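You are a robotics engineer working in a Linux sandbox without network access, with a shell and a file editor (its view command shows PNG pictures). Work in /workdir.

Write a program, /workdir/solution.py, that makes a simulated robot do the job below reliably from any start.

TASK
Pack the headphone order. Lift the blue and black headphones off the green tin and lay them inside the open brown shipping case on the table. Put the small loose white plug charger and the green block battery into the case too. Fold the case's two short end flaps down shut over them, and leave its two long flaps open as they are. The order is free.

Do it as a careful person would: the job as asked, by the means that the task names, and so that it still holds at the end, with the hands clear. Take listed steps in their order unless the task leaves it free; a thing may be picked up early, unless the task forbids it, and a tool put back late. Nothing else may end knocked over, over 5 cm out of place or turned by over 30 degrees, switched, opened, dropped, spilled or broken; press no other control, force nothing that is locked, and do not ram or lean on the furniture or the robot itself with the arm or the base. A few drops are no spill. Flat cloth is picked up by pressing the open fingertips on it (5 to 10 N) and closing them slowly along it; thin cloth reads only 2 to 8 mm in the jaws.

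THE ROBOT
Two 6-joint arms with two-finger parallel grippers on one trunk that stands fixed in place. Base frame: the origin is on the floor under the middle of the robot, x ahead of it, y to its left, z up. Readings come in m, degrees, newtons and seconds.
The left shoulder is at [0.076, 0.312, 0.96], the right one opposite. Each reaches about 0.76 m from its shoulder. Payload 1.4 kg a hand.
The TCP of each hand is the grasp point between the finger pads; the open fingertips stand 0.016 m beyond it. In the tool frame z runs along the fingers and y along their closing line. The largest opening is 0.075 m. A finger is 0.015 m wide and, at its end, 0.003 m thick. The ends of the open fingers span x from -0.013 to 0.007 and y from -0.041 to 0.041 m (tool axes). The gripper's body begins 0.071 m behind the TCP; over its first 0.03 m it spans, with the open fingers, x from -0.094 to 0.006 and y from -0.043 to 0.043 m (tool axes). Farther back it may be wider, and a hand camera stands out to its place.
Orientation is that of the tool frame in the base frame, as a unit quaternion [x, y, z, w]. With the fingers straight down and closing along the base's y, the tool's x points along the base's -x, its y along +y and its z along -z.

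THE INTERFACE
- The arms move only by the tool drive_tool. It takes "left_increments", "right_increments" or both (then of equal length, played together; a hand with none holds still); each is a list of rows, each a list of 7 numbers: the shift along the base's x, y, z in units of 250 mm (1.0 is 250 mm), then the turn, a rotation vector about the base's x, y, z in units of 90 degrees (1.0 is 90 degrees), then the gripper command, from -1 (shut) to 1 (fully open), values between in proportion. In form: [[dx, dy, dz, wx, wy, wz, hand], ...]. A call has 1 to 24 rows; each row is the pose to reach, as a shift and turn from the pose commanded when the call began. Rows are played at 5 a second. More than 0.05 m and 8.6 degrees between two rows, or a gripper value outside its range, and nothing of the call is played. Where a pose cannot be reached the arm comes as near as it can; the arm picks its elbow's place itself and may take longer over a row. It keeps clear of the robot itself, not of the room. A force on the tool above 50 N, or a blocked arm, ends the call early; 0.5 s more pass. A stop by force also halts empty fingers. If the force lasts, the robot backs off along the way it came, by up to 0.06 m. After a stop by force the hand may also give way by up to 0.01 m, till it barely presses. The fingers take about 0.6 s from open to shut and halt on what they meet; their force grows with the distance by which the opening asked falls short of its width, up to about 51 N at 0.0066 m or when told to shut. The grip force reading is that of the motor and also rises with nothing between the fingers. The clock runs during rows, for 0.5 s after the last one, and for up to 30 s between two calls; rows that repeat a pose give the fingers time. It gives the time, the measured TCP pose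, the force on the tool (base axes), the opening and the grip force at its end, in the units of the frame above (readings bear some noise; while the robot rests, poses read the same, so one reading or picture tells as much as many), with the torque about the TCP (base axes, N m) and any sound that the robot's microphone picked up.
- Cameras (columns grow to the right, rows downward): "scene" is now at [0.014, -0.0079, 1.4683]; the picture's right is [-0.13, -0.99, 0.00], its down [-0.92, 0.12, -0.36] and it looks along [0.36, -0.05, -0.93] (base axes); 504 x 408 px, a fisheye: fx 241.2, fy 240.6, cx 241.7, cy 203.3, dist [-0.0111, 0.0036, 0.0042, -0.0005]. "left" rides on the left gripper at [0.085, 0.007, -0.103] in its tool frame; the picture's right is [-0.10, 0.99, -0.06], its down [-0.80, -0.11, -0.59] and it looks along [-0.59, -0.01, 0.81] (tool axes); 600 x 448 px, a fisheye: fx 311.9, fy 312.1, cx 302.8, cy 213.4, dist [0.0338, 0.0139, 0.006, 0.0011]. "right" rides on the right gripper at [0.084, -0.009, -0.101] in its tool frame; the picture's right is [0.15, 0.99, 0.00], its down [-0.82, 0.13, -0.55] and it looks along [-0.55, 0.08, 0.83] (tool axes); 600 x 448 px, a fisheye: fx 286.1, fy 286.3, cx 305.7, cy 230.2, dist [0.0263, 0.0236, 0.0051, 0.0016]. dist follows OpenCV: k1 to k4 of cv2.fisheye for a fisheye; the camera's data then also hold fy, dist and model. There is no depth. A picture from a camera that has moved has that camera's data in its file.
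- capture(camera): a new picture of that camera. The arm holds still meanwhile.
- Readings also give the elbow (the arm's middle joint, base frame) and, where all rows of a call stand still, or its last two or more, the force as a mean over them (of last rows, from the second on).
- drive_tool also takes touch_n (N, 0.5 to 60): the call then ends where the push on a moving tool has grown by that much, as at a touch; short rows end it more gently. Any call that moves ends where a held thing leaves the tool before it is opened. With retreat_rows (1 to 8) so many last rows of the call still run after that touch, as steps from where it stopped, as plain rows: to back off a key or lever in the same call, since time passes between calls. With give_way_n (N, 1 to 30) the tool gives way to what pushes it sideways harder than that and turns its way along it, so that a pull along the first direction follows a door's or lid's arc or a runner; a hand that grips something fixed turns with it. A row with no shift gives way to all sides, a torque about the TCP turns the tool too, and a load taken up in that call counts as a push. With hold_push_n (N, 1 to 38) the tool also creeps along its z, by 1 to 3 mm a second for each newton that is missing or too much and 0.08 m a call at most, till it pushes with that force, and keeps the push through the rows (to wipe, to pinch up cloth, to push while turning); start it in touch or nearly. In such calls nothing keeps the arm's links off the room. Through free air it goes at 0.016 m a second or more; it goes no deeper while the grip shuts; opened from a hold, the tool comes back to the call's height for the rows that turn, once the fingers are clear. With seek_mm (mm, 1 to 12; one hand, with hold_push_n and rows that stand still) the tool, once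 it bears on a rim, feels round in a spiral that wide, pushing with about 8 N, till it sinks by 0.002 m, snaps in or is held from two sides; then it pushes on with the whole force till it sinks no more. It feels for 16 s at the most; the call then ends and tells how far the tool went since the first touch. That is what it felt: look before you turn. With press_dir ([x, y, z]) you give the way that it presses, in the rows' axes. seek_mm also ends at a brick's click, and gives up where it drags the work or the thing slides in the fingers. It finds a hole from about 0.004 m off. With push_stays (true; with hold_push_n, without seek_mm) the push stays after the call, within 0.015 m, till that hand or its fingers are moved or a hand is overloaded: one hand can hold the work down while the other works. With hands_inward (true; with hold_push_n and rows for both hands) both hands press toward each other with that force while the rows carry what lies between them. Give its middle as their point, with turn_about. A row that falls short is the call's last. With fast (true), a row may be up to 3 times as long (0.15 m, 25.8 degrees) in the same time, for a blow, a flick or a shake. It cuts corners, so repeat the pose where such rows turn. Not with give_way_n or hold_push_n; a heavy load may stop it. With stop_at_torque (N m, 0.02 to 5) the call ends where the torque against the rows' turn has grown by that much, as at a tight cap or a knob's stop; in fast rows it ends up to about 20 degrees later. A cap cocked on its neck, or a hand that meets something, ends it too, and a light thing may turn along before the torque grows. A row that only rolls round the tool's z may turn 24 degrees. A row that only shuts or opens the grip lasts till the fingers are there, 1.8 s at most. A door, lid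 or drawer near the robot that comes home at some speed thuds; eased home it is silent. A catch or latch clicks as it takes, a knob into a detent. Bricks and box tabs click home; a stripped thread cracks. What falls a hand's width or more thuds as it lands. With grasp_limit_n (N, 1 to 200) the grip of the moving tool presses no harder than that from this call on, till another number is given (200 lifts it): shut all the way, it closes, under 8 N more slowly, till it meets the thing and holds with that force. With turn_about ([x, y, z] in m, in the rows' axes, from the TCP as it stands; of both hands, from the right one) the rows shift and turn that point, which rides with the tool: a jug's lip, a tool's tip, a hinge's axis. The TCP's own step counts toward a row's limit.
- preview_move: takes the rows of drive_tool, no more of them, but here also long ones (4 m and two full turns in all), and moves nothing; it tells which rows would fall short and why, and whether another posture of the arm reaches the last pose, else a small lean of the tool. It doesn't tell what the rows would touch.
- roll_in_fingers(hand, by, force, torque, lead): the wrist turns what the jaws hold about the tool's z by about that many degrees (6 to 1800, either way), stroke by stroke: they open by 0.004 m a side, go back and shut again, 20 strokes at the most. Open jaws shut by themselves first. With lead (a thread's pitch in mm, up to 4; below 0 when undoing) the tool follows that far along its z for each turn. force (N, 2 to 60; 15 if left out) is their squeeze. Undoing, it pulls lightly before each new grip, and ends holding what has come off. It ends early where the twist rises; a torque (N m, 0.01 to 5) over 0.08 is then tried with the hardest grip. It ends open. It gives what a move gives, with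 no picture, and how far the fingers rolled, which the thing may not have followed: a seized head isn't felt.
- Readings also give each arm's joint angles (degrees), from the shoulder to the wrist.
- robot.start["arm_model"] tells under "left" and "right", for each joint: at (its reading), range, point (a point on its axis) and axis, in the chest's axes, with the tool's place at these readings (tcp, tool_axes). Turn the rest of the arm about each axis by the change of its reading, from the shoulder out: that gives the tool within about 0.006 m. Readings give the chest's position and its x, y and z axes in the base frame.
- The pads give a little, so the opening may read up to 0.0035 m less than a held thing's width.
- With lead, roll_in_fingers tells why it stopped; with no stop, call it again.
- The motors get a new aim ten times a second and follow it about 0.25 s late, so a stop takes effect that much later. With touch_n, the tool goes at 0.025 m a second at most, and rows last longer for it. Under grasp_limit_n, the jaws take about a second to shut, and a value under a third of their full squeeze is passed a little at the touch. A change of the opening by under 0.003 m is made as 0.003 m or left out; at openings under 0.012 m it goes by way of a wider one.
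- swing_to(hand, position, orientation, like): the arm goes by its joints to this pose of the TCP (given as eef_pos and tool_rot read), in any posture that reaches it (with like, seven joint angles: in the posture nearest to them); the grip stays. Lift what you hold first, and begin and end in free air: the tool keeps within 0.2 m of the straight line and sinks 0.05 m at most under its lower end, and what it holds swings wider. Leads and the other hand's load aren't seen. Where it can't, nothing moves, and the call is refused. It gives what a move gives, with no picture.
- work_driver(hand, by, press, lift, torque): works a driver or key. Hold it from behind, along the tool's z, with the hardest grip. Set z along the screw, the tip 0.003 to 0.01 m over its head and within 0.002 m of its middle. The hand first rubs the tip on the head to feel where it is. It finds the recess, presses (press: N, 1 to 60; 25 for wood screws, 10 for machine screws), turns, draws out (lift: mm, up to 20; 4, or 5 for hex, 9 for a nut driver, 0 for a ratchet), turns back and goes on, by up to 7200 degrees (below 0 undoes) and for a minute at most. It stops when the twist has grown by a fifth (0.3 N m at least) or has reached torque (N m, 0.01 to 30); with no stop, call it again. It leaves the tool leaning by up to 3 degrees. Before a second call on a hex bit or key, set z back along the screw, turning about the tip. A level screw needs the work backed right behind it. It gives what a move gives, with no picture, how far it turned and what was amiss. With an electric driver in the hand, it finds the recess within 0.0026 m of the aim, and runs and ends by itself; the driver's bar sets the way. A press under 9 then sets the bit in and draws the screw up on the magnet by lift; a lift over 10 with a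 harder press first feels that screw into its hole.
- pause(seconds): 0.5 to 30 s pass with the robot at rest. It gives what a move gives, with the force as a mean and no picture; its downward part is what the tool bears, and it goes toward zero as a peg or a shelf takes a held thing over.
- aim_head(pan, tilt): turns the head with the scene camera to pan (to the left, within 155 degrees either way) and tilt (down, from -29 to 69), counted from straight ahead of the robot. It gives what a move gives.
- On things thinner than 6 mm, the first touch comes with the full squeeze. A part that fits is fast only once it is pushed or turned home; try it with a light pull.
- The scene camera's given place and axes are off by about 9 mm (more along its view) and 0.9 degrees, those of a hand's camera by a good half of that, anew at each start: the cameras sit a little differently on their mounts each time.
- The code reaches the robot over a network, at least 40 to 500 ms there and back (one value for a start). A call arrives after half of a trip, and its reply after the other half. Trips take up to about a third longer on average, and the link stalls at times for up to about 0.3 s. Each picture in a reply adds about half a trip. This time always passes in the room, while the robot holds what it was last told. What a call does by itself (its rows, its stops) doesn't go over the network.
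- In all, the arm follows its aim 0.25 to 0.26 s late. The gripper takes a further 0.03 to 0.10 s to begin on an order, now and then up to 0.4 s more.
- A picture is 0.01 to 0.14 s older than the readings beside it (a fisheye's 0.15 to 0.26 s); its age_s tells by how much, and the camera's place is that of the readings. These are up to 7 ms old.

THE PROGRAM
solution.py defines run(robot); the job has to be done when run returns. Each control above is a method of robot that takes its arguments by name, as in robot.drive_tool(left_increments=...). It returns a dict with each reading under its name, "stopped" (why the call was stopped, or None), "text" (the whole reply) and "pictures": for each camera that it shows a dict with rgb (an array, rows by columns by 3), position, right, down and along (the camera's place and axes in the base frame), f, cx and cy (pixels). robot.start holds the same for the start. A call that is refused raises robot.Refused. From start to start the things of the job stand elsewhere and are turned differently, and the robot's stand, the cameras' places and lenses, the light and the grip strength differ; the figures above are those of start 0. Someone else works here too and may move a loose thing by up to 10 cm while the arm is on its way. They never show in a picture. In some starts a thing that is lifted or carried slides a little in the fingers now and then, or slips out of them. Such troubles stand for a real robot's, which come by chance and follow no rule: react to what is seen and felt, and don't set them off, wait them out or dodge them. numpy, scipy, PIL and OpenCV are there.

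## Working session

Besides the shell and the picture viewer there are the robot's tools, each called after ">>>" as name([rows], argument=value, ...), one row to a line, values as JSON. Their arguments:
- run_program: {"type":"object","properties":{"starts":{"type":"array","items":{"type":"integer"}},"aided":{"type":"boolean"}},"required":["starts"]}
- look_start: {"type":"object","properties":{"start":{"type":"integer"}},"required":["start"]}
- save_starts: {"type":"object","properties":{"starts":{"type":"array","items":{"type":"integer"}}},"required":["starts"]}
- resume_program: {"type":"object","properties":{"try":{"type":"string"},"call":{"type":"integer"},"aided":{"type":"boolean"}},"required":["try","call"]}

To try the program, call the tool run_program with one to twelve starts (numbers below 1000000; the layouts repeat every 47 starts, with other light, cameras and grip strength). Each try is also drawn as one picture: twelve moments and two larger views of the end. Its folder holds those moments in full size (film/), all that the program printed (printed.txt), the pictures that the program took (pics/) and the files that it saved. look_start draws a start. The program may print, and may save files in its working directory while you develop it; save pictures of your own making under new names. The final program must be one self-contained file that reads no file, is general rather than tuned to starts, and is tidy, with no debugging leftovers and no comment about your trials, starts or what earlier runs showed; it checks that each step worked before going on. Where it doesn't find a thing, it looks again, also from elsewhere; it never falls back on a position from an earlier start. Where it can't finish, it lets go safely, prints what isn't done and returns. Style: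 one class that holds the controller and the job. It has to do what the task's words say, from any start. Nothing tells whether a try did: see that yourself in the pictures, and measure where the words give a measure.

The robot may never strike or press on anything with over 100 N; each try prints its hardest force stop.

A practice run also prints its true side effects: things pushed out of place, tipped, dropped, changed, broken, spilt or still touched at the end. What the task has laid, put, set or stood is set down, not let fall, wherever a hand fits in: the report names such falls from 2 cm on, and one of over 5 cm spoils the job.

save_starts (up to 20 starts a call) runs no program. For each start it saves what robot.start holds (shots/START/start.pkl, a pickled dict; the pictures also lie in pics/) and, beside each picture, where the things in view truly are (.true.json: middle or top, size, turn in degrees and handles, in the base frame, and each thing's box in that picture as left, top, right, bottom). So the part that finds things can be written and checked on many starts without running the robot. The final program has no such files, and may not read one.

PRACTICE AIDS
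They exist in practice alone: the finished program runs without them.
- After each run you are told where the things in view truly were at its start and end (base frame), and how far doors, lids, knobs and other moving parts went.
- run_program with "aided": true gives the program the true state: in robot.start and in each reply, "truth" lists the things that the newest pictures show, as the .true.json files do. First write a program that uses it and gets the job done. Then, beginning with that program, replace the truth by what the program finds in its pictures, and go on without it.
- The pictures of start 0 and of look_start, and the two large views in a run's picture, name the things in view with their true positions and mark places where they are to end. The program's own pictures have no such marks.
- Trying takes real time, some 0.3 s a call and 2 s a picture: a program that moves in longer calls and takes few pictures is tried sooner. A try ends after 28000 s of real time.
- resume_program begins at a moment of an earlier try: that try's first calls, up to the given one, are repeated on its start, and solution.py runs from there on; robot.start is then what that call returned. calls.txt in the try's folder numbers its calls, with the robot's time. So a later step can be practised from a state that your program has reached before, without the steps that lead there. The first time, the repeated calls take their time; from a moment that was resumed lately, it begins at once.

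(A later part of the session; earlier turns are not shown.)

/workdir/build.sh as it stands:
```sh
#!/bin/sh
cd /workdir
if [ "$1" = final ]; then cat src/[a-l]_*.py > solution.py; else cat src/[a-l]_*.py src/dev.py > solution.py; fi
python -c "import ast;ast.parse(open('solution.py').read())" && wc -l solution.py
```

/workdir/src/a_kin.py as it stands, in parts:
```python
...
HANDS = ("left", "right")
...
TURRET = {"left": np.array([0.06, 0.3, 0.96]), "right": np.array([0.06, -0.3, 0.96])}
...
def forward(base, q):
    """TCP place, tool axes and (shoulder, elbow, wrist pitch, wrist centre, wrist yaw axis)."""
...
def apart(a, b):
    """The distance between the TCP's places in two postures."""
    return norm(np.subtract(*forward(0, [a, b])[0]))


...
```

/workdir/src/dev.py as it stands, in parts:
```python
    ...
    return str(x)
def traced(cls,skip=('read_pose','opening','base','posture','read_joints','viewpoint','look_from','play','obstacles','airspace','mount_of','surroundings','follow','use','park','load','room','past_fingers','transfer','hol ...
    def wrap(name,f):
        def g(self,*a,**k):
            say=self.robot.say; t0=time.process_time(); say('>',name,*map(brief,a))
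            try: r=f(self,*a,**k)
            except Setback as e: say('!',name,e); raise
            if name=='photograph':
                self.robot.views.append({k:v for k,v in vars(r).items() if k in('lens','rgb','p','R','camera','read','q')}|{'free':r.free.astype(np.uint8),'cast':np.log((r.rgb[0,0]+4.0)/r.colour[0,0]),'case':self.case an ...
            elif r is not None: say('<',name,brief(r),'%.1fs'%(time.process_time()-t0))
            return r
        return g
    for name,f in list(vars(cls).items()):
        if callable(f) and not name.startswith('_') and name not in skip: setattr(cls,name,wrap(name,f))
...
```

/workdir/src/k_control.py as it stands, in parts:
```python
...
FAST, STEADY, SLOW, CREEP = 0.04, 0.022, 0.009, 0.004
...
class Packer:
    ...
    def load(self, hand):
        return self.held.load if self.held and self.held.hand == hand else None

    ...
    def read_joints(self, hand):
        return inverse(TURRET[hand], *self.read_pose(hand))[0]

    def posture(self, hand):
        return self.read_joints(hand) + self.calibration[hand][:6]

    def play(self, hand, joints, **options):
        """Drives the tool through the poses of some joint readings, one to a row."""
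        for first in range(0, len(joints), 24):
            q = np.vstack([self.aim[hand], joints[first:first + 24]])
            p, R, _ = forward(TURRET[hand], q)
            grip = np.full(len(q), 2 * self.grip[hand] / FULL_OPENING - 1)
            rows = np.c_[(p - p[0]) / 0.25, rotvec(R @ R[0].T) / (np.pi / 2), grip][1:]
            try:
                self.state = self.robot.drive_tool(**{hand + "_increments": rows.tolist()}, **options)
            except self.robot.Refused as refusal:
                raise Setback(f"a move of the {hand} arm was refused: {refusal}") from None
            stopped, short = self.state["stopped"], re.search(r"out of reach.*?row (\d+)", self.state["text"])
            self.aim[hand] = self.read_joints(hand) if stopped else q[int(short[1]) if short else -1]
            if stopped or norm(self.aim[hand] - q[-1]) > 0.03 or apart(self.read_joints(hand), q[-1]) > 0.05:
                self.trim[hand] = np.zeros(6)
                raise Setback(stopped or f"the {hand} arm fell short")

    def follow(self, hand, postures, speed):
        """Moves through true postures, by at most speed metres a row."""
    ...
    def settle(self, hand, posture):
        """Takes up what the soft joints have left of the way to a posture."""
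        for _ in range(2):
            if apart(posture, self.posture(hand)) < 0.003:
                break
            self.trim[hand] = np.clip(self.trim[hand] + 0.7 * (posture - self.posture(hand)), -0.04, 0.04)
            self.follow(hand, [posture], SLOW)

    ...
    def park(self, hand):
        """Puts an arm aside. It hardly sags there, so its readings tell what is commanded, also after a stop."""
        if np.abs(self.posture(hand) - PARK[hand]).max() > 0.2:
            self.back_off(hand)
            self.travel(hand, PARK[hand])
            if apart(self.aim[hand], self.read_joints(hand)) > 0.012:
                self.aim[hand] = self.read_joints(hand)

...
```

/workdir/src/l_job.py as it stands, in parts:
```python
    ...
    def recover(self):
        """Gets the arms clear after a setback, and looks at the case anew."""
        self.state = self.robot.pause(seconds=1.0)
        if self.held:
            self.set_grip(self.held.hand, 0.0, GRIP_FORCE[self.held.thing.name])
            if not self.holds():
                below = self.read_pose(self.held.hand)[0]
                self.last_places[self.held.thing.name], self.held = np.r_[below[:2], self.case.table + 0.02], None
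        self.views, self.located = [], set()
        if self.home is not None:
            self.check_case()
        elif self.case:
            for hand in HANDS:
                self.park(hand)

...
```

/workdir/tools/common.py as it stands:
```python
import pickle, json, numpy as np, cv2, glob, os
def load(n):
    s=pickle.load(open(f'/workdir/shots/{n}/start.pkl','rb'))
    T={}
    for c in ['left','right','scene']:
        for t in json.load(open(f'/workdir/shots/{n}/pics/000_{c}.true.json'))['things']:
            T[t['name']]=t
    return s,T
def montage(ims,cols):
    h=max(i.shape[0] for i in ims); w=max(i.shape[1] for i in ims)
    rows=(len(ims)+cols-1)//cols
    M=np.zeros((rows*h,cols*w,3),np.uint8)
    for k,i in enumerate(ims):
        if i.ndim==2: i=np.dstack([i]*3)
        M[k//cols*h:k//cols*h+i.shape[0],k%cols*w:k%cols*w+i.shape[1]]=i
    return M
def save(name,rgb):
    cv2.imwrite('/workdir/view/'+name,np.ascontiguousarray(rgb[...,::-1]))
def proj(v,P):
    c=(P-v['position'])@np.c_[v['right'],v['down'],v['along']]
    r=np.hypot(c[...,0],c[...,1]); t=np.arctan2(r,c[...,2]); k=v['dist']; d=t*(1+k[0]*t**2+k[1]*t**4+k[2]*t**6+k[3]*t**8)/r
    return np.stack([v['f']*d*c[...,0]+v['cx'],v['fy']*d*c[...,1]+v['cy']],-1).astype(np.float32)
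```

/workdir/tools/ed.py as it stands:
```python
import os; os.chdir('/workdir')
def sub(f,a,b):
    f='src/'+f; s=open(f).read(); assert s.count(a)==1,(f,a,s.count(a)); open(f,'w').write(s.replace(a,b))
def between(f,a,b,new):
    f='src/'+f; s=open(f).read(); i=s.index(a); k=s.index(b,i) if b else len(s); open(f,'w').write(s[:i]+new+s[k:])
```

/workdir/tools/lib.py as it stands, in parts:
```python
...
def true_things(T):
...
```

```bash
cd /workdir && cat > tools/t_grips.py <<'E'
from lib import *
import re
NM={'headphones':'headphones','charger':'plug charger','battery':'block battery'}
for run in sys.argv[2:]:
    try: L=open(f'/workdir/runs/{run}/log.txt').read().split('\n'); D=pickle.load(open(f'/workdir/runs/{run}/views.pkl','rb')); J={j[0]:j for j in pickle.load(open(f'/workdir/runs/{run}/joints.pkl','rb'))}
    except Exception: continue
    cal=D[-1]['cal']; n=0; st=None
    for i,l in enumerate(L):
        m=re.match(r'   #(\d+)',l)
        if m: n=int(m[1])
        if l.startswith('> pack '): name=l.split()[2]
        if l.startswith('< locate {name='+sys.argv[1]): v=np.array(re.search(r' v=\[(.*?)\]',l)[1].split(),float)
        if l.startswith('> take') and name==sys.argv[1]: st=dict(c=float(re.search(r'taken=(\S+)',l)[1]),u=np.array(re.search(r'u=\[(.*?)\]',l)[1].split(),float),o=[])
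        if st is None: continue
        if 'n0' in st and ' open ' in l: st['o'].append(round(1000*float(re.search(r'open (\S+)',l)[1]),1))
        if 'n0' in st and l.startswith(('> set_grip','!')):
            t=true_things([d for d in D if d['n']<st['n0']][-1]['T'])[name]; j=J[st['n0']]; p,R,_=forward(TURRET[j[1]]+cal[j[1]][6:9],j[3]+cal[j[1]][:6])
            sw=(np.degrees(np.arctan2(R[1,1],R[0,1])-t.v[3])+45)%90-45
            print(run[1:3],run[9:],'c%.1f'%st['c'],np.degrees(st['u'][:3]).round().astype(int),'sw%d'%sw,((t.middle-p)@R*1000).round().astype(int),'W %.0f est %.0f'%(t.v[5]*1000,v[5]*1000),st['o'][0],st['o'][-1],'LOST' if l[0]=='!' else ''); st=None; continue
        if l.startswith('> set_grip') and ' 0.000 ' in l: st['n0']=n+1
E
python tools/t_grips.py charger $(cd runs; ls -d 01[2-8]* 02*) | sed 's/  */ /g'
```

```text
12 13 c1.0 [14 5 13] sw16 [ 1 0 11] W 34 est 32 41.1 40.8 
12 15 c1.1 [-43 1 22] sw22 [ 6 -4 12] W 31 est 31 37.1 35.5 
12 16 c0.2 [-42 1 -3] sw-4 [ 6 -1 8] W 40 est 36 39.8 39.8 
12 17 c0.1 [-6 0 3] sw2 [ 3 -2 12] W 36 est 33 36.0 35.7 
12 44 c3.5 [-30 -10 28] sw26 [30 57 10] W 39 est 37 0.0 0.0 LOST
12 44 c0.2 [-41 1 6] sw8 [ 6 1 13] W 39 est 36 40.5 40.3 
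12 9 c1.9 [-46 9 28] sw31 [ 8 2 18] W 38 est 31 37.4 37.4 
13 18 c0.5 [33 -1 -5] sw-7 [-11 -1 12] W 35 est 31 0.0 0.0 LOST
13 18 c3.6 [-45 -1 -4] sw-5 [ 8 -4 4] W 35 est 33 34.9 34.6 
13 19 c0.3 [-41 -4 10] sw11 [10 -1 11] W 39 est 36 38.9 38.9 
13 20 c0.5 [-36 4 -8] sw-10 [ 9 -2 9] W 33 est 31 35.8 33.1 
13 21 c3.4 [-7 -9 13] sw12 [ 1 0 18] W 33 est 31 32.2 32.2 
13 22 c0.9 [-15 5 -8] sw-8 [ 6 -4 15] W 36 est 33 38.8 38.8 
13 23 c0.3 [-39 0 -5] sw-6 [ 4 -7 11] W 36 est 33 36.1 35.9 
14 24 c0.2 [-24 1 8] sw9 [ 0 1 11] W 36 est 34 37.4 37.4 
14 25 c0.2 [ 0 -5 4] sw3 [ 2 1 16] W 31 est 31 31.0 16.3 LOST
14 25 c0.3 [ 8 -2 4] sw4 [ 2 0 16] W 31 est 31 31.0 16.3 LOST
14 26 c0.2 [-27 -2 3] sw1 [ 3 0 15] W 36 est 31 35.6 35.6 
14 27 c0.3 [-25 3 -8] sw-9 [ 9 3 18] W 33 est 31 32.0 17.0 LOST
14 27 c0.1 [-31 0 3] sw2 [10 2 15] W 33 est 31 32.0 31.8 
14 28 c0.5 [-20 -2 12] sw11 [11 5 16] W 34 est 31 33.9 33.8 
14 29 c0.8 [-44 -5 15] sw13 [ 5 3 10] W 35 est 33 38.9 38.7 
18 25 c0.1 [ 2 -2 6] sw3 [1 2 7] W 31 est 31 30.5 30.2 
18 26 c0.2 [39 -2 10] sw9 [-3 6 1] W 36 est 33 37.4 0.0 LOST
18 26 c0.6 [41 -2 8] sw8 [-2 7 4] W 36 est 34 36.7 35.6 
18 31 c0.7 [-19 -1 -23] sw-21 [ 4 10 9] W 33 est 32 38.1 38.1 
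18 32 c0.2 [-11 4 6] sw7 [-1 0 8] W 35 est 32 35.2 0.0 LOST
18 32 c0.1 [-16 -1 -2] sw-1 [-1 -2 6] W 35 est 31 34.0 34.0 
18 33 c0.1 [-42 4 3] sw2 [-3 0 14] W 35 est 33 35.3 35.3 
18 34 c0.1 [-30 0 -2] sw-3 [-1 1 9] W 33 est 31 32.8 32.8 
20 35 c0.1 [23 0 5] sw4 [-2 1 3] W 37 est 35 36.3 36.3 
20 36 c0.1 [-37 2 -3] sw-3 [ 1 -4 6] W 37 est 34 0.0 0.0 LOST
20 36 c0.1 [-21 -5 1] sw1 [2 2 6] W 37 est 34 37.6 36.6 
20 37 c0.3 [-41 -5 13] sw14 [ 0 2 12] W 39 est 35 41.6 41.3 
20 38 c0.1 [-36 0 -5] sw-6 [ 3 -7 4] W 34 est 32 34.6 33.5 
20 42 c0.1 [-19 -6 4] sw6 [3 3 7] W 35 est 32 36.0 35.7 
20 43 c0.8 [-35 3 -12] sw-11 [ 5 -1 1] W 33 est 31 34.7 34.2 
22 45 c0.2 [-26 2 -6] sw-5 [ 3 -1 7] W 33 est 31 32.6 32.6 
22 73 c0.4 [39 5 3] sw4 [-4 3 7] W 36 est 35 36.4 36.4 
22 84 c0.9 [-10 -12 -5] sw-2 [-6 0 16] W 39 est 36 40.6 40.6 
22 86 c0.1 [-36 -2 -1] sw-2 [-3 -2 10] W 37 est 35 37.4 37.2 
23 46 c3.3 [-47 -21 30] sw29 [14 -3 13] W 39 est 35 47.4 47.0 
23 60 c0.8 [-17 9 -7] sw-23 [-306 259 270] W 34 est 32 2.2 2.2 
23 60 c1.7 [-42 -11 26] sw25 [ 9 -4 9] W 34 est 32 40.5 37.2 
23 61 c0.0 [-24 0 0] sw0 [-2 3 2] W 39 est 35 38.1 37.8 
23 62 c0.5 [-44 -7 11] sw19 [ 6 -4 11] W 31 est 33 31.3 31.3 
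23 63 c1.7 [-47 1 -13] sw-10 [2 2 3] W 40 est 37 40.5 40.3 
23 93 c5.2 [-48 -20 34] sw30 [19 -8 7] W 39 est 36 43.9 20.7 LOST
```

```bash
cd /workdir && python - <<'E'
exec(open('/workdir/tools/ed.py').read())
sub('k_control.py','apart(self.read_joints(hand), q[-1]) > 0.05:','self.strain(hand) > 0.065:')
sub('k_control.py','''    def play(self''','''    def strain(self, hand):
        """How far the soft arm is held off its aim."""
        return apart(self.aim[hand], self.read_joints(hand))

    def play(self''')
sub('k_control.py','if apart(self.aim[hand], self.read_joints(hand)) > 0.012:','if self.strain(hand) > 0.012:')
sub('k_control.py','''        """Takes up what the soft joints have left of the way to a posture."""
        for _ in range(2):
            if apart(posture, self.posture(hand)) < 0.003:
''','''        """Takes up what the soft joints have left of the way to a posture, unless something holds the arm off it."""
        for _ in range(2):
            left = apart(posture, self.posture(hand))
            if left < 0.003 or self.strain(hand) + 0.7 * left > 0.05:
''')
sub('l_job.py','''        self.state = self.robot.pause(seconds=1.0)
''','''        self.state = self.robot.pause(seconds=1.0)
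        for hand in HANDS:
            if self.strain(hand) > 0.03:
                self.follow(hand, [self.posture(hand)], SLOW)
''')
E
./build.sh
```

```text
2041 solution.py
```

>>> run_program(starts=[63,64,65,66,67,68], aided=true)

```text
start 63: the program ran to its end; ended at 758 s after 316 calls; force stops 0; side effects: none; picture: runs/024_start63/film.png
truly, at the start (base frame, m): headphones middle [0.672, 0.309, 0.896], turned -94.0 degrees; case top [0.539, -0.122, 0.809], turned -102.0 degrees; plug charger middle [0.496, -0.368, 0.816], turned -98.0 degrees; empty shipping case middle [0.539, -0.122, 0.86], turned -102.0 degrees; block battery middle [0.426, -0.369, 0.829], turned 79.0 degrees; empty shipping case right flap middle [0.498, -0.304, 0.972], turned to 30.0 degrees (shut -90.0, open 60.0); empty shipping case left flap middle [0.581, 0.068, 0.966], turned to 39.6 degrees (shut -90.0, open 60.0); biscuit tin lid middle [0.671, 0.309, 0.852], turned -94.0 degrees; biscuit tin middle [0.671, 0.309, 0.83], turned -94.0 degrees; empty shipping case front flap middle [0.375, -0.086, 0.966], turned to 45.1 degrees (shut -90.0, open 60.0); empty shipping case back flap middle [0.703, -0.158, 0.966], turned to 45.1 degrees (shut -90.0, open 60.0)
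truly, at the end (base frame, m): headphones middle [0.565, -0.19, 0.847], turned -141.0 degrees; case top [0.553, -0.118, 0.809], turned -104.0 degrees; plug charger middle [0.58, -0.193, 0.822], turned 128.0 degrees; empty shipping case middle [0.553, -0.118, 0.86], turned -104.0 degrees; block battery middle [0.533, -0.132, 0.835], turned 4.0 degrees; empty shipping case right flap middle [0.531, -0.208, 0.918], turned to -90.0 degrees (shut -90.0, open 60.0); empty shipping case left flap middle [0.576, -0.029, 0.918], turned to -90.0 degrees (shut -90.0, open 60.0)
truly, parts that move: empty shipping case right flap turns from -90 (shut) to 60 (open) degrees: 30 at the start, -90 to 30.1 on the way, -90 at the end; empty shipping case left flap turns from -90 (shut) to 60 (open) degrees: 39.6 at the start, -90 to 39.7 on the way, -90 at the end; empty shipping case front flap turns from -90 (shut) to 60 (open) degrees: 45.1 at the start, 45.1 to 46.1 on the way, 46.1 at the end; empty shipping case back flap turns from -90 (shut) to 60 (open) degrees: 45.1 at the start, 45.1 to 46 on the way, 46 at the end; black speaker card slot slides from 0 (shut) to 0 (open) mm: 0 at the start, 0 to 0 on the way, 0 at the end; black speaker power switch slides from 0 (shut) to 4 (open) mm: 4.2 at the start, 4.2 to 4.2 on the way, 4.2 at the end; sound meter hold button slides from 0 (shut) to 1 (open) mm: -0 at the start, -0 to -0 on the way, -0 at the end; sound meter power button slides from 0 (shut) to 1 (open) mm: -0 at the start, -0 to -0 on the way, -0 at the end
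Setback: the charger cannot be seen where expected.
The order is packed and the end flaps are shut.

start 64: the program ran to its end; ended at 370 s after 189 calls; force stops 0; side effects: none; picture: runs/024_start64/film.png
truly, at the start (base frame, m): headphones middle [0.709, 0.228, 0.795], turned -94.0 degrees; case top [0.566, -0.033, 0.716], turned 163.0 degrees; plug charger middle [0.463, -0.285, 0.721], turned 11.0 degrees; empty shipping case middle [0.566, -0.033, 0.763], turned 163.0 degrees; block battery middle [0.525, -0.284, 0.733], turned -53.0 degrees; empty shipping case right flap middle [0.389, 0.02, 0.854], turned to 48.0 degrees (shut -90.0, open 60.0); empty shipping case left flap middle [0.716, -0.078, 0.871], turned to 15.0 degrees (shut -90.0, open 60.0); empty shipping case back flap middle [0.522, -0.181, 0.86], turned to 45.2 degrees (shut -90.0, open 60.0); empty shipping case front flap middle [0.61, 0.115, 0.86], turned to 45.2 degrees (shut -90.0, open 60.0)
truly, at the end (base frame, m): headphones middle [0.576, -0.027, 0.75], turned -41.0 degrees; case top [0.566, -0.033, 0.716], turned 163.0 degrees; plug charger middle [0.547, -0.059, 0.727], turned 141.0 degrees; empty shipping case middle [0.566, -0.033, 0.763], turned 163.0 degrees; block battery middle [0.603, -0.027, 0.739], turned -80.0 degrees; empty shipping case right flap middle [0.484, -0.009, 0.815], turned to -90.0 degrees (shut -90.0, open 60.0); empty shipping case left flap middle [0.647, -0.057, 0.815], turned to -90.0 degrees (shut -90.0, open 60.0)
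truly, parts that move: empty shipping case right flap turns from -90 (shut) to 60 (open) degrees: 48 at the start, -90 to 48.3 on the way, -90 at the end; empty shipping case left flap turns from -90 (shut) to 60 (open) degrees: 15 at the start, -90 to 15 on the way, -90 at the end; empty shipping case back flap turns from -90 (shut) to 60 (open) degrees: 45.2 at the start, 45.2 to 45.7 on the way, 45.7 at the end; empty shipping case front flap turns from -90 (shut) to 60 (open) degrees: 45.2 at the start, 45.2 to 45.7 on the way, 45.7 at the end; music player play button slides from 0 (shut) to 1 (open) mm: -0 at the start, -0 to -0 on the way, -0 at the end; spray bottle trigger turns from 0 (shut) to 20 (open) degrees: -0 at the start, -0 to -0 on the way, -0 at the end; music player minus button slides from 0 (shut) to 1 (open) mm: -0 at the start, -0 to -0 on the way, -0 at the end; music player plus button slides from 0 (shut) to 1 (open) mm: -0 at the start, -0 to -0 on the way, -0 at the end
The order is packed and the end flaps are shut.

start 65: the program ran to its end; ended at 519 s after 229 calls; force stops 0; side effects: none; picture: runs/024_start65/film.png
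truly, at the start (base frame, m): headphones middle [0.601, 0.245, 0.813], turned -112.0 degrees; case top [0.571, -0.097, 0.737], turned -4.0 degrees; plug charger middle [0.487, -0.32, 0.742], turned 103.0 degrees; empty shipping case middle [0.571, -0.097, 0.782], turned -4.0 degrees; block battery middle [0.441, -0.269, 0.754], turned -2.0 degrees; empty shipping case right flap middle [0.751, -0.111, 0.864], turned to 54.5 degrees (shut -90.0, open 60.0); empty shipping case left flap middle [0.408, -0.084, 0.88], turned to 29.3 degrees (shut -90.0, open 60.0); biscuit tin lid middle [0.6, 0.245, 0.774], turned -112.0 degrees; biscuit tin middle [0.6, 0.245, 0.755], turned -112.0 degrees; empty shipping case front flap middle [0.559, -0.244, 0.875], turned to 45.1 degrees (shut -90.0, open 60.0); empty shipping case back flap middle [0.582, 0.05, 0.875], turned to 45.1 degrees (shut -90.0, open 60.0); music player middle [0.707, 0.491, 0.738], turned -7.0 degrees; black speaker middle [0.803, 0.297, 0.756], turned -82.0 degrees
truly, at the end (base frame, m): headphones middle [0.62, -0.089, 0.77], turned -40.0 degrees; plug charger middle [0.577, -0.157, 0.747], turned -73.0 degrees; empty shipping case middle [0.573, -0.093, 0.781], turned -5.0 degrees; block battery middle [0.615, -0.085, 0.76], turned -62.0 degrees; empty shipping case right flap middle [0.655, -0.1, 0.832], turned to -90.0 degrees (shut -90.0, open 60.0); empty shipping case left flap middle [0.492, -0.087, 0.832], turned to -90.0 degrees (shut -90.0, open 60.0)
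truly, parts that move: empty shipping case right flap turns from -90 (shut) to 60 (open) degrees: 54.5 at the start, -90 to 54.7 on the way, -90 at the end; empty shipping case left flap turns from -90 (shut) to 60 (open) degrees: 29.3 at the start, -90 to 29.7 on the way, -90 at the end; empty shipping case front flap turns from -90 (shut) to 60 (open) degrees: 45.1 at the start, 45.1 to 47.4 on the way, 47.4 at the end; empty shipping case back flap turns from -90 (shut) to 60 (open) degrees: 45.1 at the start, 45.1 to 46.5 on the way, 46.5 at the end; music player minus button slides from 0 (shut) to 1 (open) mm: -0 at the start, -0 to -0 on the way, -0 at the end; music player plus button slides from 0 (shut) to 1 (open) mm: -0 at the start, -0 to -0 on the way, -0 at the end; music player play button slides from 0 (shut) to 1 (open) mm: -0 at the start, -0 to -0 on the way, -0 at the end; spray bottle trigger turns from 0 (shut) to 20 (open) degrees: -0 at the start, -0 to -0 on the way, -0 at the end
The order is packed and the end flaps are shut.

start 66: the program ran to its end; ended at 402 s after 207 calls; force stops 0; side effects: none; picture: runs/024_start66/film.png
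truly, at the start (base frame, m): headphones middle [0.501, 0.418, 0.905], turned -78.0 degrees; case top [0.477, 0.062, 0.807], turned -97.0 degrees; plug charger middle [0.452, -0.251, 0.813], turned -174.0 degrees; empty shipping case middle [0.477, 0.062, 0.865], turned -97.0 degrees; block battery middle [0.374, -0.192, 0.826], turned -96.0 degrees; empty shipping case right flap middle [0.446, -0.169, 0.967], turned to 57.3 degrees (shut -90.0, open 60.0); empty shipping case left flap middle [0.506, 0.289, 0.974], turned to 50.9 degrees (shut -90.0, open 60.0); biscuit tin lid middle [0.5, 0.418, 0.856], turned -78.0 degrees; biscuit tin middle [0.5, 0.418, 0.83], turned -78.0 degrees; empty shipping case front flap middle [0.289, 0.087, 0.984], turned to 45.0 degrees (shut -90.0, open 60.0); music player minus button middle [0.551, 0.69, 0.817], slid to -0.0 (shut 0.0, open 0.001); music player plus button middle [0.58, 0.693, 0.817], slid to -0.0 (shut 0.0, open 0.001); music player play button middle [0.563, 0.712, 0.817], slid to -0.0 (shut 0.0, open 0.001); empty shipping case back flap middle [0.664, 0.038, 0.984], turned to 45.0 degrees (shut -90.0, open 60.0); music player middle [0.562, 0.726, 0.809], turned 6.0 degrees
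truly, at the end (base frame, m): headphones middle [0.504, 0.056, 0.85], turned -21.0 degrees; case top [0.478, 0.063, 0.807], turned -98.0 degrees; plug charger middle [0.486, 0.068, 0.82], turned -73.0 degrees; empty shipping case middle [0.478, 0.063, 0.865], turned -98.0 degrees; block battery middle [0.545, 0.046, 0.833], turned -165.0 degrees; empty shipping case right flap middle [0.464, -0.04, 0.93], turned to -90.0 degrees (shut -90.0, open 60.0); empty shipping case left flap middle [0.492, 0.167, 0.93], turned to -90.0 degrees (shut -90.0, open 60.0)
truly, parts that move: empty shipping case right flap turns from -90 (shut) to 60 (open) degrees: 57.3 at the start, -90 to 57.8 on the way, -90 at the end; empty shipping case left flap turns from -90 (shut) to 60 (open) degrees: 50.9 at the start, -90 to 50.9 on the way, -90 at the end; empty shipping case front flap turns from -90 (shut) to 60 (open) degrees: 45 at the start, 45 to 45.6 on the way, 45.6 at the end; music player minus button slides from 0 (shut) to 1 (open) mm: -0 at the start, -0 to -0 on the way, -0 at the end; music player plus button slides from 0 (shut) to 1 (open) mm: -0 at the start, -0 to -0 on the way, -0 at the end; music player play button slides from 0 (shut) to 1 (open) mm: -0 at the start, -0 to -0 on the way, -0 at the end; empty shipping case back flap turns from -90 (shut) to 60 (open) degrees: 45 at the start, 45 to 45.5 on the way, 45.5 at the end
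Setback: the charger is not in the fingers.
The order is packed and the end flaps are shut.

start 67: the program ran to its end; ended at 471 s after 234 calls; force stops 0; side effects: none; picture: runs/024_start67/film.png
truly, at the start (base frame, m): headphones middle [0.565, 0.37, 0.785], turned -70.0 degrees; case top [0.511, 0.104, 0.712], turned 180.0 degrees; empty shipping case middle [0.511, 0.104, 0.755], turned 180.0 degrees; block battery middle [0.4, -0.108, 0.729], turned 34.0 degrees; empty shipping case right flap middle [0.354, 0.105, 0.849], turned to 30.0 degrees (shut -90.0, open 60.0); empty shipping case left flap middle [0.684, 0.104, 0.834], turned to 54.3 degrees (shut -90.0, open 60.0); empty shipping case back flap middle [0.511, -0.037, 0.844], turned to 45.0 degrees (shut -90.0, open 60.0); empty shipping case front flap middle [0.511, 0.246, 0.844], turned to 45.1 degrees (shut -90.0, open 60.0); biscuit tin lid middle [0.565, 0.37, 0.748], turned -70.0 degrees
truly, at the end (base frame, m): headphones middle [0.494, 0.089, 0.743], turned 160.0 degrees; case top [0.514, 0.097, 0.712], turned 177.0 degrees; plug charger middle [0.542, 0.153, 0.722], turned 48.0 degrees; empty shipping case middle [0.514, 0.097, 0.755], turned 177.0 degrees; block battery middle [0.504, 0.1, 0.734], turned 57.0 degrees; empty shipping case right flap middle [0.436, 0.102, 0.803], turned to -90.0 degrees (shut -90.0, open 60.0); empty shipping case left flap middle [0.592, 0.093, 0.803], turned to -90.0 degrees (shut -90.0, open 60.0)
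truly, parts that move: empty shipping case right flap turns from -90 (shut) to 60 (open) degrees: 30 at the start, -90 to 30.7 on the way, -90 at the end; empty shipping case left flap turns from -90 (shut) to 60 (open) degrees: 54.3 at the start, -90 to 54.5 on the way, -90 at the end; empty shipping case back flap turns from -90 (shut) to 60 (open) degrees: 45 at the start, 45 to 45.4 on the way, 45.4 at the end; empty shipping case front flap turns from -90 (shut) to 60 (open) degrees: 45.1 at the start, 45.1 to 45.9 on the way, 45.9 at the end; music player play button slides from 0 (shut) to 1 (open) mm: -0 at the start, -0 to -0 on the way, -0 at the end; spray bottle trigger turns from 0 (shut) to 20 (open) degrees: -0 at the start, -0 to -0 on the way, -0 at the end; music player minus button slides from 0 (shut) to 1 (open) mm: -0 at the start, -0 to -0 on the way, -0 at the end; music player plus button slides from 0 (shut) to 1 (open) mm: -0 at the start, -0 to -0 on the way, -0 at the end
The order is packed and the end flaps are shut.

start 68: the program ran to its end; ended at 470 s after 226 calls; force stops 0; side effects: none; picture: runs/024_start68/film.png
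truly, at the start (base frame, m): headphones middle [0.645, 0.224, 0.807], turned -89.0 degrees; case top [0.618, -0.118, 0.729], turned -168.0 degrees; plug charger middle [0.415, -0.267, 0.734], turned 123.0 degrees; empty shipping case middle [0.618, -0.118, 0.775], turned -168.0 degrees; block battery middle [0.398, -0.338, 0.746], turned 171.0 degrees; empty shipping case right flap middle [0.435, -0.158, 0.858], turned to 56.1 degrees (shut -90.0, open 60.0); empty shipping case left flap middle [0.769, -0.084, 0.881], turned to 15.0 degrees (shut -90.0, open 60.0); biscuit tin lid middle [0.644, 0.224, 0.767], turned -89.0 degrees; biscuit tin middle [0.644, 0.224, 0.747], turned -89.0 degrees; empty shipping case front flap middle [0.585, 0.031, 0.871], turned to 45.1 degrees (shut -90.0, open 60.0); empty shipping case back flap middle [0.651, -0.266, 0.871], turned to 45.0 degrees (shut -90.0, open 60.0); music player middle [0.711, 0.492, 0.73], turned -5.0 degrees; black speaker middle [0.813, 0.302, 0.748], turned -80.0 degrees
truly, at the end (base frame, m): headphones middle [0.647, -0.098, 0.762], turned -48.0 degrees; case top [0.616, -0.11, 0.729], turned -165.0 degrees; plug charger middle [0.572, -0.188, 0.74], turned -104.0 degrees; empty shipping case middle [0.616, -0.11, 0.775], turned -165.0 degrees; block battery middle [0.669, -0.118, 0.752], turned 114.0 degrees; empty shipping case right flap middle [0.534, -0.131, 0.827], turned to -90.0 degrees (shut -90.0, open 60.0); empty shipping case left flap middle [0.697, -0.089, 0.827], turned to -90.0 degrees (shut -90.0, open 60.0)
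truly, parts that move: empty shipping case right flap turns from -90 (shut) to 60 (open) degrees: 56.1 at the start, -90 to 56.6 on the way, -90 at the end; empty shipping case left flap turns from -90 (shut) to 60 (open) degrees: 15 at the start, -90 to 15.1 on the way, -90 at the end; empty shipping case front flap turns from -90 (shut) to 60 (open) degrees: 45.1 at the start, 45.1 to 45.8 on the way, 45.8 at the end; empty shipping case back flap turns from -90 (shut) to 60 (open) degrees: 45 at the start, 45 to 45.4 on the way, 45.4 at the end; music player play button slides from 0 (shut) to 1 (open) mm: -0 at the start, -0 to -0 on the way, -0 at the end; spray bottle trigger turns from 0 (shut) to 20 (open) degrees: -0 at the start, -0 to -0 on the way, -0 at the end; music player minus button slides from 0 (shut) to 1 (open) mm: -0 at the start, -0 to -0 on the way, -0 at the end; music player plus button slides from 0 (shut) to 1 (open) mm: -0 at the start, -0 to -0 on the way, -0 at the end
The order is packed and the end flaps are shut.
```

>>> run_program(starts=[69,70,71,72,74,75], aided=true)

```text
start 69: the program ran to its end; ended at 472 s after 210 calls; force stops 0; side effects: none; picture: runs/025_start69/film.png
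truly, at the start (base frame, m): headphones middle [0.547, 0.35, 0.816], turned -98.0 degrees; case top [0.576, -0.003, 0.74], turned 101.0 degrees; plug charger middle [0.594, -0.235, 0.745], turned 116.0 degrees; empty shipping case middle [0.576, -0.003, 0.785], turned 101.0 degrees; block battery middle [0.392, -0.164, 0.758], turned -32.0 degrees; empty shipping case right flap middle [0.545, 0.148, 0.887], turned to 18.7 degrees (shut -90.0, open 60.0); empty shipping case left flap middle [0.605, -0.151, 0.889], turned to 15.0 degrees (shut -90.0, open 60.0); empty shipping case back flap middle [0.431, -0.032, 0.878], turned to 45.1 degrees (shut -90.0, open 60.0); biscuit tin lid middle [0.547, 0.35, 0.778], turned -98.0 degrees; biscuit tin middle [0.547, 0.35, 0.758], turned -98.0 degrees; music player middle [0.622, 0.652, 0.742], turned 1.0 degrees; pine board middle [0.42, 0.851, 0.744], turned -89.0 degrees; black speaker middle [0.747, 0.47, 0.76], turned -74.0 degrees; audio lead middle [0.654, 0.782, 0.741]
truly, at the end (base frame, m): headphones middle [0.575, -0.02, 0.773], turned -33.0 degrees; case top [0.574, -0.002, 0.74], turned 101.0 degrees; plug charger middle [0.584, -0.02, 0.751], turned 66.0 degrees; empty shipping case middle [0.574, -0.002, 0.785], turned 101.0 degrees; block battery middle [0.56, -0.061, 0.764], turned -77.0 degrees; empty shipping case right flap middle [0.558, 0.078, 0.836], turned to -90.0 degrees (shut -90.0, open 60.0); empty shipping case left flap middle [0.59, -0.082, 0.836], turned to -90.0 degrees (shut -90.0, open 60.0)
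truly, parts that move: empty shipping case right flap turns from -90 (shut) to 60 (open) degrees: 18.7 at the start, -90 to 18.8 on the way, -90 at the end; empty shipping case left flap turns from -90 (shut) to 60 (open) degrees: 15 at the start, -90 to 15 on the way, -90 at the end; empty shipping case back flap turns from -90 (shut) to 60 (open) degrees: 45.1 at the start, 45.1 to 45.7 on the way, 45.7 at the end; empty shipping case front flap turns from -90 (shut) to 60 (open) degrees: 45.1 at the start, 45.1 to 45.7 on the way, 45.7 at the end; music player minus button slides from 0 (shut) to 1 (open) mm: -0 at the start, -0 to -0 on the way, -0 at the end; music player plus button slides from 0 (shut) to 1 (open) mm: -0 at the start, -0 to -0 on the way, -0 at the end; music player play button slides from 0 (shut) to 1 (open) mm: -0 at the start, -0 to -0 on the way, -0 at the end; sound meter hold button slides from 0 (shut) to 1 (open) mm: -0 at the start, -0 to -0 on the way, -0 at the end
Setback: stopped in row 10 (left hand): the held thing left the tool; the commanded pose is now the measured one.
The order is packed and the end flaps are shut.

start 70: the program ran to its end; ended at 477 s after 239 calls; force stops 0; side effects: none; picture: runs/025_start70/film.png
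truly, at the start (base frame, m): headphones middle [0.653, 0.277, 0.8], turned -98.0 degrees; case top [0.592, -0.03, 0.722], turned 174.0 degrees; plug charger middle [0.464, -0.228, 0.729], turned -78.0 degrees; empty shipping case middle [0.592, -0.03, 0.768], turned 174.0 degrees; block battery middle [0.451, -0.306, 0.739], turned 32.0 degrees; empty shipping case right flap middle [0.415, -0.01, 0.861], turned to 42.9 degrees (shut -90.0, open 60.0); empty shipping case left flap middle [0.773, -0.049, 0.856], turned to 49.3 degrees (shut -90.0, open 60.0); empty shipping case back flap middle [0.575, -0.18, 0.863], turned to 45.1 degrees (shut -90.0, open 60.0); empty shipping case front flap middle [0.608, 0.121, 0.863], turned to 45.1 degrees (shut -90.0, open 60.0); biscuit tin lid middle [0.653, 0.277, 0.76], turned -98.0 degrees
truly, at the end (base frame, m): headphones middle [0.614, -0.037, 0.755], turned -30.0 degrees; case top [0.594, -0.031, 0.722], turned 172.0 degrees; plug charger middle [0.514, 0.041, 0.734], turned -95.0 degrees; empty shipping case middle [0.594, -0.031, 0.768], turned 172.0 degrees; block battery middle [0.619, -0.022, 0.745], turned 116.0 degrees; empty shipping case right flap middle [0.511, -0.02, 0.82], turned to -90.0 degrees (shut -90.0, open 60.0); empty shipping case left flap middle [0.677, -0.042, 0.82], turned to -90.0 degrees (shut -90.0, open 60.0)
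truly, parts that move: empty shipping case right flap turns from -90 (shut) to 60 (open) degrees: 42.9 at the start, -90 to 43.8 on the way, -90 at the end; empty shipping case left flap turns from -90 (shut) to 60 (open) degrees: 49.3 at the start, -90 to 49.5 on the way, -90 at the end; empty shipping case back flap turns from -90 (shut) to 60 (open) degrees: 45.1 at the start, 45.1 to 45.9 on the way, 45.9 at the end; empty shipping case front flap turns from -90 (shut) to 60 (open) degrees: 45.1 at the start, 45.1 to 45.9 on the way, 45.9 at the end; music player minus button slides from 0 (shut) to 1 (open) mm: -0 at the start, -0 to -0 on the way, -0 at the end; music player plus button slides from 0 (shut) to 1 (open) mm: -0 at the start, -0 to -0 on the way, -0 at the end; music player play button slides from 0 (shut) to 1 (open) mm: -0 at the start, -0 to -0 on the way, -0 at the end; sound meter power button slides from 0 (shut) to 1 (open) mm: -0 at the start, -0 to -0 on the way, -0 at the end
Setback: the charger cannot be seen where expected.
The order is packed and the end flaps are shut.

start 71: the program ran to its end; ended at 396 s after 195 calls; force stops 0; side effects: none; picture: runs/025_start71/film.png
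truly, at the start (base frame, m): headphones middle [0.598, 0.22, 0.791], turned -90.0 degrees; case top [0.457, -0.085, 0.712], turned 85.0 degrees; empty shipping case middle [0.457, -0.085, 0.758], turned 85.0 degrees; block battery middle [0.39, -0.288, 0.729], turned -9.0 degrees; empty shipping case right flap middle [0.473, 0.101, 0.847], turned to 50.8 degrees (shut -90.0, open 60.0); empty shipping case left flap middle [0.442, -0.269, 0.848], turned to 49.1 degrees (shut -90.0, open 60.0); empty shipping case back flap middle [0.304, -0.072, 0.855], turned to 45.2 degrees (shut -90.0, open 60.0); empty shipping case front flap middle [0.611, -0.097, 0.855], turned to 45.1 degrees (shut -90.0, open 60.0); biscuit tin lid middle [0.597, 0.22, 0.751], turned -90.0 degrees; biscuit tin middle [0.597, 0.22, 0.73], turned -90.0 degrees
truly, at the end (base frame, m): headphones middle [0.474, -0.127, 0.746], turned -137.0 degrees; case top [0.458, -0.084, 0.712], turned 85.0 degrees; plug charger middle [0.402, -0.04, 0.722], turned -93.0 degrees; empty shipping case middle [0.458, -0.084, 0.758], turned 85.0 degrees; block battery middle [0.433, -0.101, 0.734], turned 47.0 degrees; empty shipping case right flap middle [0.465, 0.0, 0.811], turned to -90.0 degrees (shut -90.0, open 60.0); empty shipping case left flap middle [0.451, -0.169, 0.811], turned to -90.0 degrees (shut -90.0, open 60.0)
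truly, parts that move: empty shipping case right flap turns from -90 (shut) to 60 (open) degrees: 50.8 at the start, -90 to 51.2 on the way, -90 at the end; empty shipping case left flap turns from -90 (shut) to 60 (open) degrees: 49.1 at the start, -90 to 49.2 on the way, -90 at the end; empty shipping case back flap turns from -90 (shut) to 60 (open) degrees: 45.2 at the start, 45.2 to 45.8 on the way, 45.8 at the end; empty shipping case front flap turns from -90 (shut) to 60 (open) degrees: 45.1 at the start, 45.1 to 45.7 on the way, 45.7 at the end; music player minus button slides from 0 (shut) to 1 (open) mm: -0 at the start, -0 to -0 on the way, -0 at the end; music player plus button slides from 0 (shut) to 1 (open) mm: -0 at the start, -0 to -0 on the way, -0 at the end; music player play button slides from 0 (shut) to 1 (open) mm: -0 at the start, -0 to -0 on the way, -0 at the end
The order is packed and the end flaps are shut.

start 72: the program ran to its end; ended at 421 s after 213 calls; force stops 0; side effects: none; picture: runs/025_start72/film.png
truly, at the start (base frame, m): headphones middle [0.456, 0.294, 0.784], turned -104.0 degrees; case top [0.453, -0.062, 0.711], turned -64.0 degrees; plug charger middle [0.471, -0.28, 0.717], turned 172.0 degrees; empty shipping case middle [0.453, -0.062, 0.754], turned -64.0 degrees; block battery middle [0.352, -0.273, 0.728], turned 165.0 degrees; empty shipping case right flap middle [0.522, -0.202, 0.848], turned to 30.0 degrees (shut -90.0, open 60.0); empty shipping case left flap middle [0.388, 0.072, 0.851], turned to 20.7 degrees (shut -90.0, open 60.0); empty shipping case front flap middle [0.327, -0.124, 0.843], turned to 45.0 degrees (shut -90.0, open 60.0); empty shipping case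 back flap middle [0.58, 0.001, 0.843], turned to 45.0 degrees (shut -90.0, open 60.0); biscuit tin lid middle [0.455, 0.294, 0.747], turned -104.0 degrees; biscuit tin middle [0.455, 0.294, 0.728], turned -104.0 degrees
truly, at the end (base frame, m): headphones middle [0.465, -0.092, 0.743], turned 121.0 degrees; case top [0.453, -0.062, 0.711], turned -64.0 degrees; plug charger middle [0.452, -0.099, 0.722], turned -94.0 degrees; empty shipping case middle [0.453, -0.062, 0.754], turned -64.0 degrees; block battery middle [0.399, -0.003, 0.733], turned -160.0 degrees; empty shipping case right flap middle [0.488, -0.132, 0.802], turned to -90.0 degrees (shut -90.0, open 60.0); empty shipping case left flap middle [0.419, 0.008, 0.802], turned to -90.0 degrees (shut -90.0, open 60.0)
truly, parts that move: empty shipping case right flap turns from -90 (shut) to 60 (open) degrees: 30 at the start, -90 to 30.1 on the way, -90 at the end; empty shipping case left flap turns from -90 (shut) to 60 (open) degrees: 20.7 at the start, -90 to 20.8 on the way, -90 at the end; empty shipping case front flap turns from -90 (shut) to 60 (open) degrees: 45 at the start, 45 to 45.3 on the way, 45.3 at the end; empty shipping case back flap turns from -90 (shut) to 60 (open) degrees: 45 at the start, 45 to 45.5 on the way, 45.5 at the end; spray bottle trigger turns from 0 (shut) to 20 (open) degrees: -0 at the start, -0 to -0 on the way, -0 at the end; music player minus button slides from 0 (shut) to 1 (open) mm: -0 at the start, -0 to -0 on the way, -0 at the end; music player plus button slides from 0 (shut) to 1 (open) mm: -0 at the start, -0 to -0 on the way, -0 at the end; music player play button slides from 0 (shut) to 1 (open) mm: -0 at the start, -0 to -0 on the way, -0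 at the end
The order is packed and the end flaps are shut.

start 74: the program ran to its end; ended at 365 s after 178 calls; force stops 0; side effects: none; picture: runs/025_start74/film.png
truly, at the start (base frame, m): headphones middle [0.488, 0.354, 0.804], turned -83.0 degrees; case top [0.397, 0.014, 0.723], turned -94.0 degrees; plug charger middle [0.527, -0.289, 0.729], turned 163.0 degrees; empty shipping case middle [0.397, 0.014, 0.771], turned -94.0 degrees; block battery middle [0.431, -0.262, 0.741], turned -79.0 degrees; empty shipping case right flap middle [0.384, -0.166, 0.869], turned to 39.7 degrees (shut -90.0, open 60.0); empty shipping case left flap middle [0.41, 0.189, 0.873], turned to 32.9 degrees (shut -90.0, open 60.0); music player minus button middle [0.52, 0.58, 0.732], slid to -0.0 (shut 0.0, open 0.001); biscuit tin lid middle [0.487, 0.353, 0.763], turned -83.0 degrees; music player play button middle [0.532, 0.599, 0.732], slid to -0.0 (shut 0.0, open 0.001); music player middle [0.531, 0.612, 0.725], turned 4.0 degrees; biscuit tin middle [0.487, 0.353, 0.742], turned -83.0 degrees; pine board middle [0.322, 0.796, 0.727], turned -86.0 degrees; audio lead speaker plug middle [0.652, 0.472, 0.753], turned -161.0 degrees; empty shipping case back flap middle [0.553, 0.003, 0.869], turned to 45.2 degrees (shut -90.0, open 60.0); black speaker middle [0.663, 0.44, 0.742], turned -71.0 degrees
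truly, at the end (base frame, m): headphones middle [0.411, -0.024, 0.758], turned -88.0 degrees; case top [0.399, 0.011, 0.723], turned -94.0 degrees; plug charger middle [0.464, 0.069, 0.735], turned 164.0 degrees; empty shipping case middle [0.399, 0.011, 0.771], turned -94.0 degrees; block battery middle [0.404, -0.036, 0.746], turned 32.0 degrees; empty shipping case right flap middle [0.393, -0.075, 0.824], turned to -90.0 degrees (shut -90.0, open 60.0); empty shipping case left flap middle [0.405, 0.097, 0.824], turned to -90.0 degrees (shut -90.0, open 60.0)
truly, parts that move: empty shipping case right flap turns from -90 (shut) to 60 (open) degrees: 39.7 at the start, -90 to 39.9 on the way, -90 at the end; empty shipping case left flap turns from -90 (shut) to 60 (open) degrees: 32.9 at the start, -90 to 33 on the way, -90 at the end; music player minus button slides from 0 (shut) to 1 (open) mm: -0 at the start, -0 to -0 on the way, -0 at the end; music player play button slides from 0 (shut) to 1 (open) mm: -0 at the start, -0 to -0 on the way, -0 at the end; empty shipping case back flap turns from -90 (shut) to 60 (open) degrees: 45.2 at the start, 45.2 to 45.7 on the way, 45.7 at the end; empty shipping case front flap turns from -90 (shut) to 60 (open) degrees: 45 at the start, 45 to 45.5 on the way, 45.5 at the end; spray bottle trigger turns from 0 (shut) to 20 (open) degrees: -0 at the start, -0 to -0 on the way, -0 at the end; sound meter power button slides from 0 (shut) to 1 (open) mm: -0 at the start, -0 to -0 on the way, -0 at the end
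The order is packed and the end flaps are shut.

start 75: the program ran to its end; ended at 436 s after 197 calls; force stops 0; side effects: none; picture: runs/025_start75/film.png
truly, at the start (base frame, m): headphones middle [0.495, 0.373, 0.826], turned -92.0 degrees; case top [0.511, 0.059, 0.747], turned 131.0 degrees; plug charger middle [0.455, -0.237, 0.752], turned 89.0 degrees; empty shipping case middle [0.511, 0.059, 0.794], turned 131.0 degrees; block battery middle [0.407, -0.252, 0.765], turned 14.0 degrees; empty shipping case right flap middle [0.395, 0.193, 0.891], turned to 38.7 degrees (shut -90.0, open 60.0); empty shipping case left flap middle [0.613, -0.06, 0.901], turned to 15.0 degrees (shut -90.0, open 60.0); biscuit tin lid middle [0.494, 0.373, 0.786], turned -92.0 degrees; biscuit tin middle [0.494, 0.373, 0.766], turned -92.0 degrees; empty shipping case front flap middle [0.627, 0.159, 0.891], turned to 45.1 degrees (shut -90.0, open 60.0); empty shipping case back flap middle [0.394, -0.041, 0.891], turned to 45.1 degrees (shut -90.0, open 60.0); black speaker middle [0.656, 0.498, 0.767], turned -68.0 degrees; audio lead speaker plug middle [0.644, 0.53, 0.778], turned -159.0 degrees; music player minus button middle [0.505, 0.634, 0.756], slid to -0.0 (shut 0.0, open 0.001); music player plus button middle [0.531, 0.637, 0.756], slid to -0.0 (shut 0.0, open 0.001); music player play button middle [0.516, 0.654, 0.756], slid to -0.0 (shut 0.0, open 0.001)
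truly, at the end (base frame, m): headphones middle [0.488, 0.098, 0.781], turned 136.0 degrees; case top [0.515, 0.064, 0.747], turned 132.0 degrees; plug charger middle [0.554, -0.016, 0.758], turned -38.0 degrees; empty shipping case middle [0.515, 0.064, 0.794], turned 132.0 degrees; block battery middle [0.474, 0.089, 0.771], turned 116.0 degrees; empty shipping case right flap middle [0.459, 0.127, 0.846], turned to -90.0 degrees (shut -90.0, open 60.0); empty shipping case left flap middle [0.572, 0.001, 0.846], turned to -90.0 degrees (shut -90.0, open 60.0)
truly, parts that move: empty shipping case right flap turns from -90 (shut) to 60 (open) degrees: 38.7 at the start, -90 to 38.8 on the way, -90 at the end; empty shipping case left flap turns from -90 (shut) to 60 (open) degrees: 15 at the start, -90 to 15 on the way, -90 at the end; empty shipping case front flap turns from -90 (shut) to 60 (open) degrees: 45.1 at the start, 45.1 to 45.6 on the way, 45.6 at the end; empty shipping case back flap turns from -90 (shut) to 60 (open) degrees: 45.1 at the start, 45.1 to 45.5 on the way, 45.5 at the end; music player minus button slides from 0 (shut) to 1 (open) mm: -0 at the start, -0 to -0 on the way, -0 at the end; music player plus button slides from 0 (shut) to 1 (open) mm: -0 at the start, -0 to -0 on the way, -0 at the end; music player play button slides from 0 (shut) to 1 (open) mm: -0 at the start, -0 to -0 on the way, -0 at the end; black speaker minus button slides from 0 (shut) to 1 (open) mm: -0 at the start, -0 to -0 on the way, -0 at the end
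The order is packed and the end flaps are shut.
```

```bash
cd /workdir; N=$(grep -n "held thing left" runs/025_start69/log.txt | head -1 | cut -d: -f1); sed -n "$((N-14)),$((N+14))p" runs/025_start69/log.txt | grep -v "photograph\|> settle\|case_has\|capture\|strain" | cut -c1-200; grep -h cpu runs/02[3-5]*/log.txt | awk '{printf "%d/%d ", $2,$4}'; sed -i "s/skip=('read_pose',/skip=('strain','read_pose',/" src/dev.py
```

```text
      off [3. 0. 7.]
   #113 left 1 t 262.2 [0.5231, 0.4166, 0.8257] F [-7.3, -1.5, 0.6] open 0.075 0.0  
      off [-1. -1. -1.]
> set_grip left 0.000 45
   #114 left 3 t 265.0 [0.5234, 0.418, 0.8266] F [5.2, 0.9, 1.3] open 0.0304 41.7  
   #115 left 10 t 268.8 [0.5243, 0.4217, 0.8899] F [0.8, -0.7, -0.8] open 0.0292 38.6 stopped in row 10 (left hand): the held thing left the tool; the commanded pose is now the measured one ['stopped 
! take stopped in row 10 (left hand): the held thing left the tool; the commanded pose is now the measured one
! pack stopped in row 10 (left hand): the held thing left the tool; the commanded pose is now the measured one
> recover
> set_grip left 0.000 45
   #117 left 3 t 271.9 [0.5243, 0.4217, 0.8899] F [0.6, -1.1, -1.0] open 0.0292 38.8  
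> check_case
> travel left [ 1.309 -0.611  1.484  1.431  0.     0.   ]
   #118 left 24 t 277.5 [0.1713, 0.5203, 1.1799] F [2.1, 2.0, 3.7] open 0.0277 42.0  
76/482 68/483 28/487 35/522 33/484 86/495 86/553 27/481 35/482 35/481 43/498 46/495 33/483 47/474 32/495 35/494 32/496 36/502 
```

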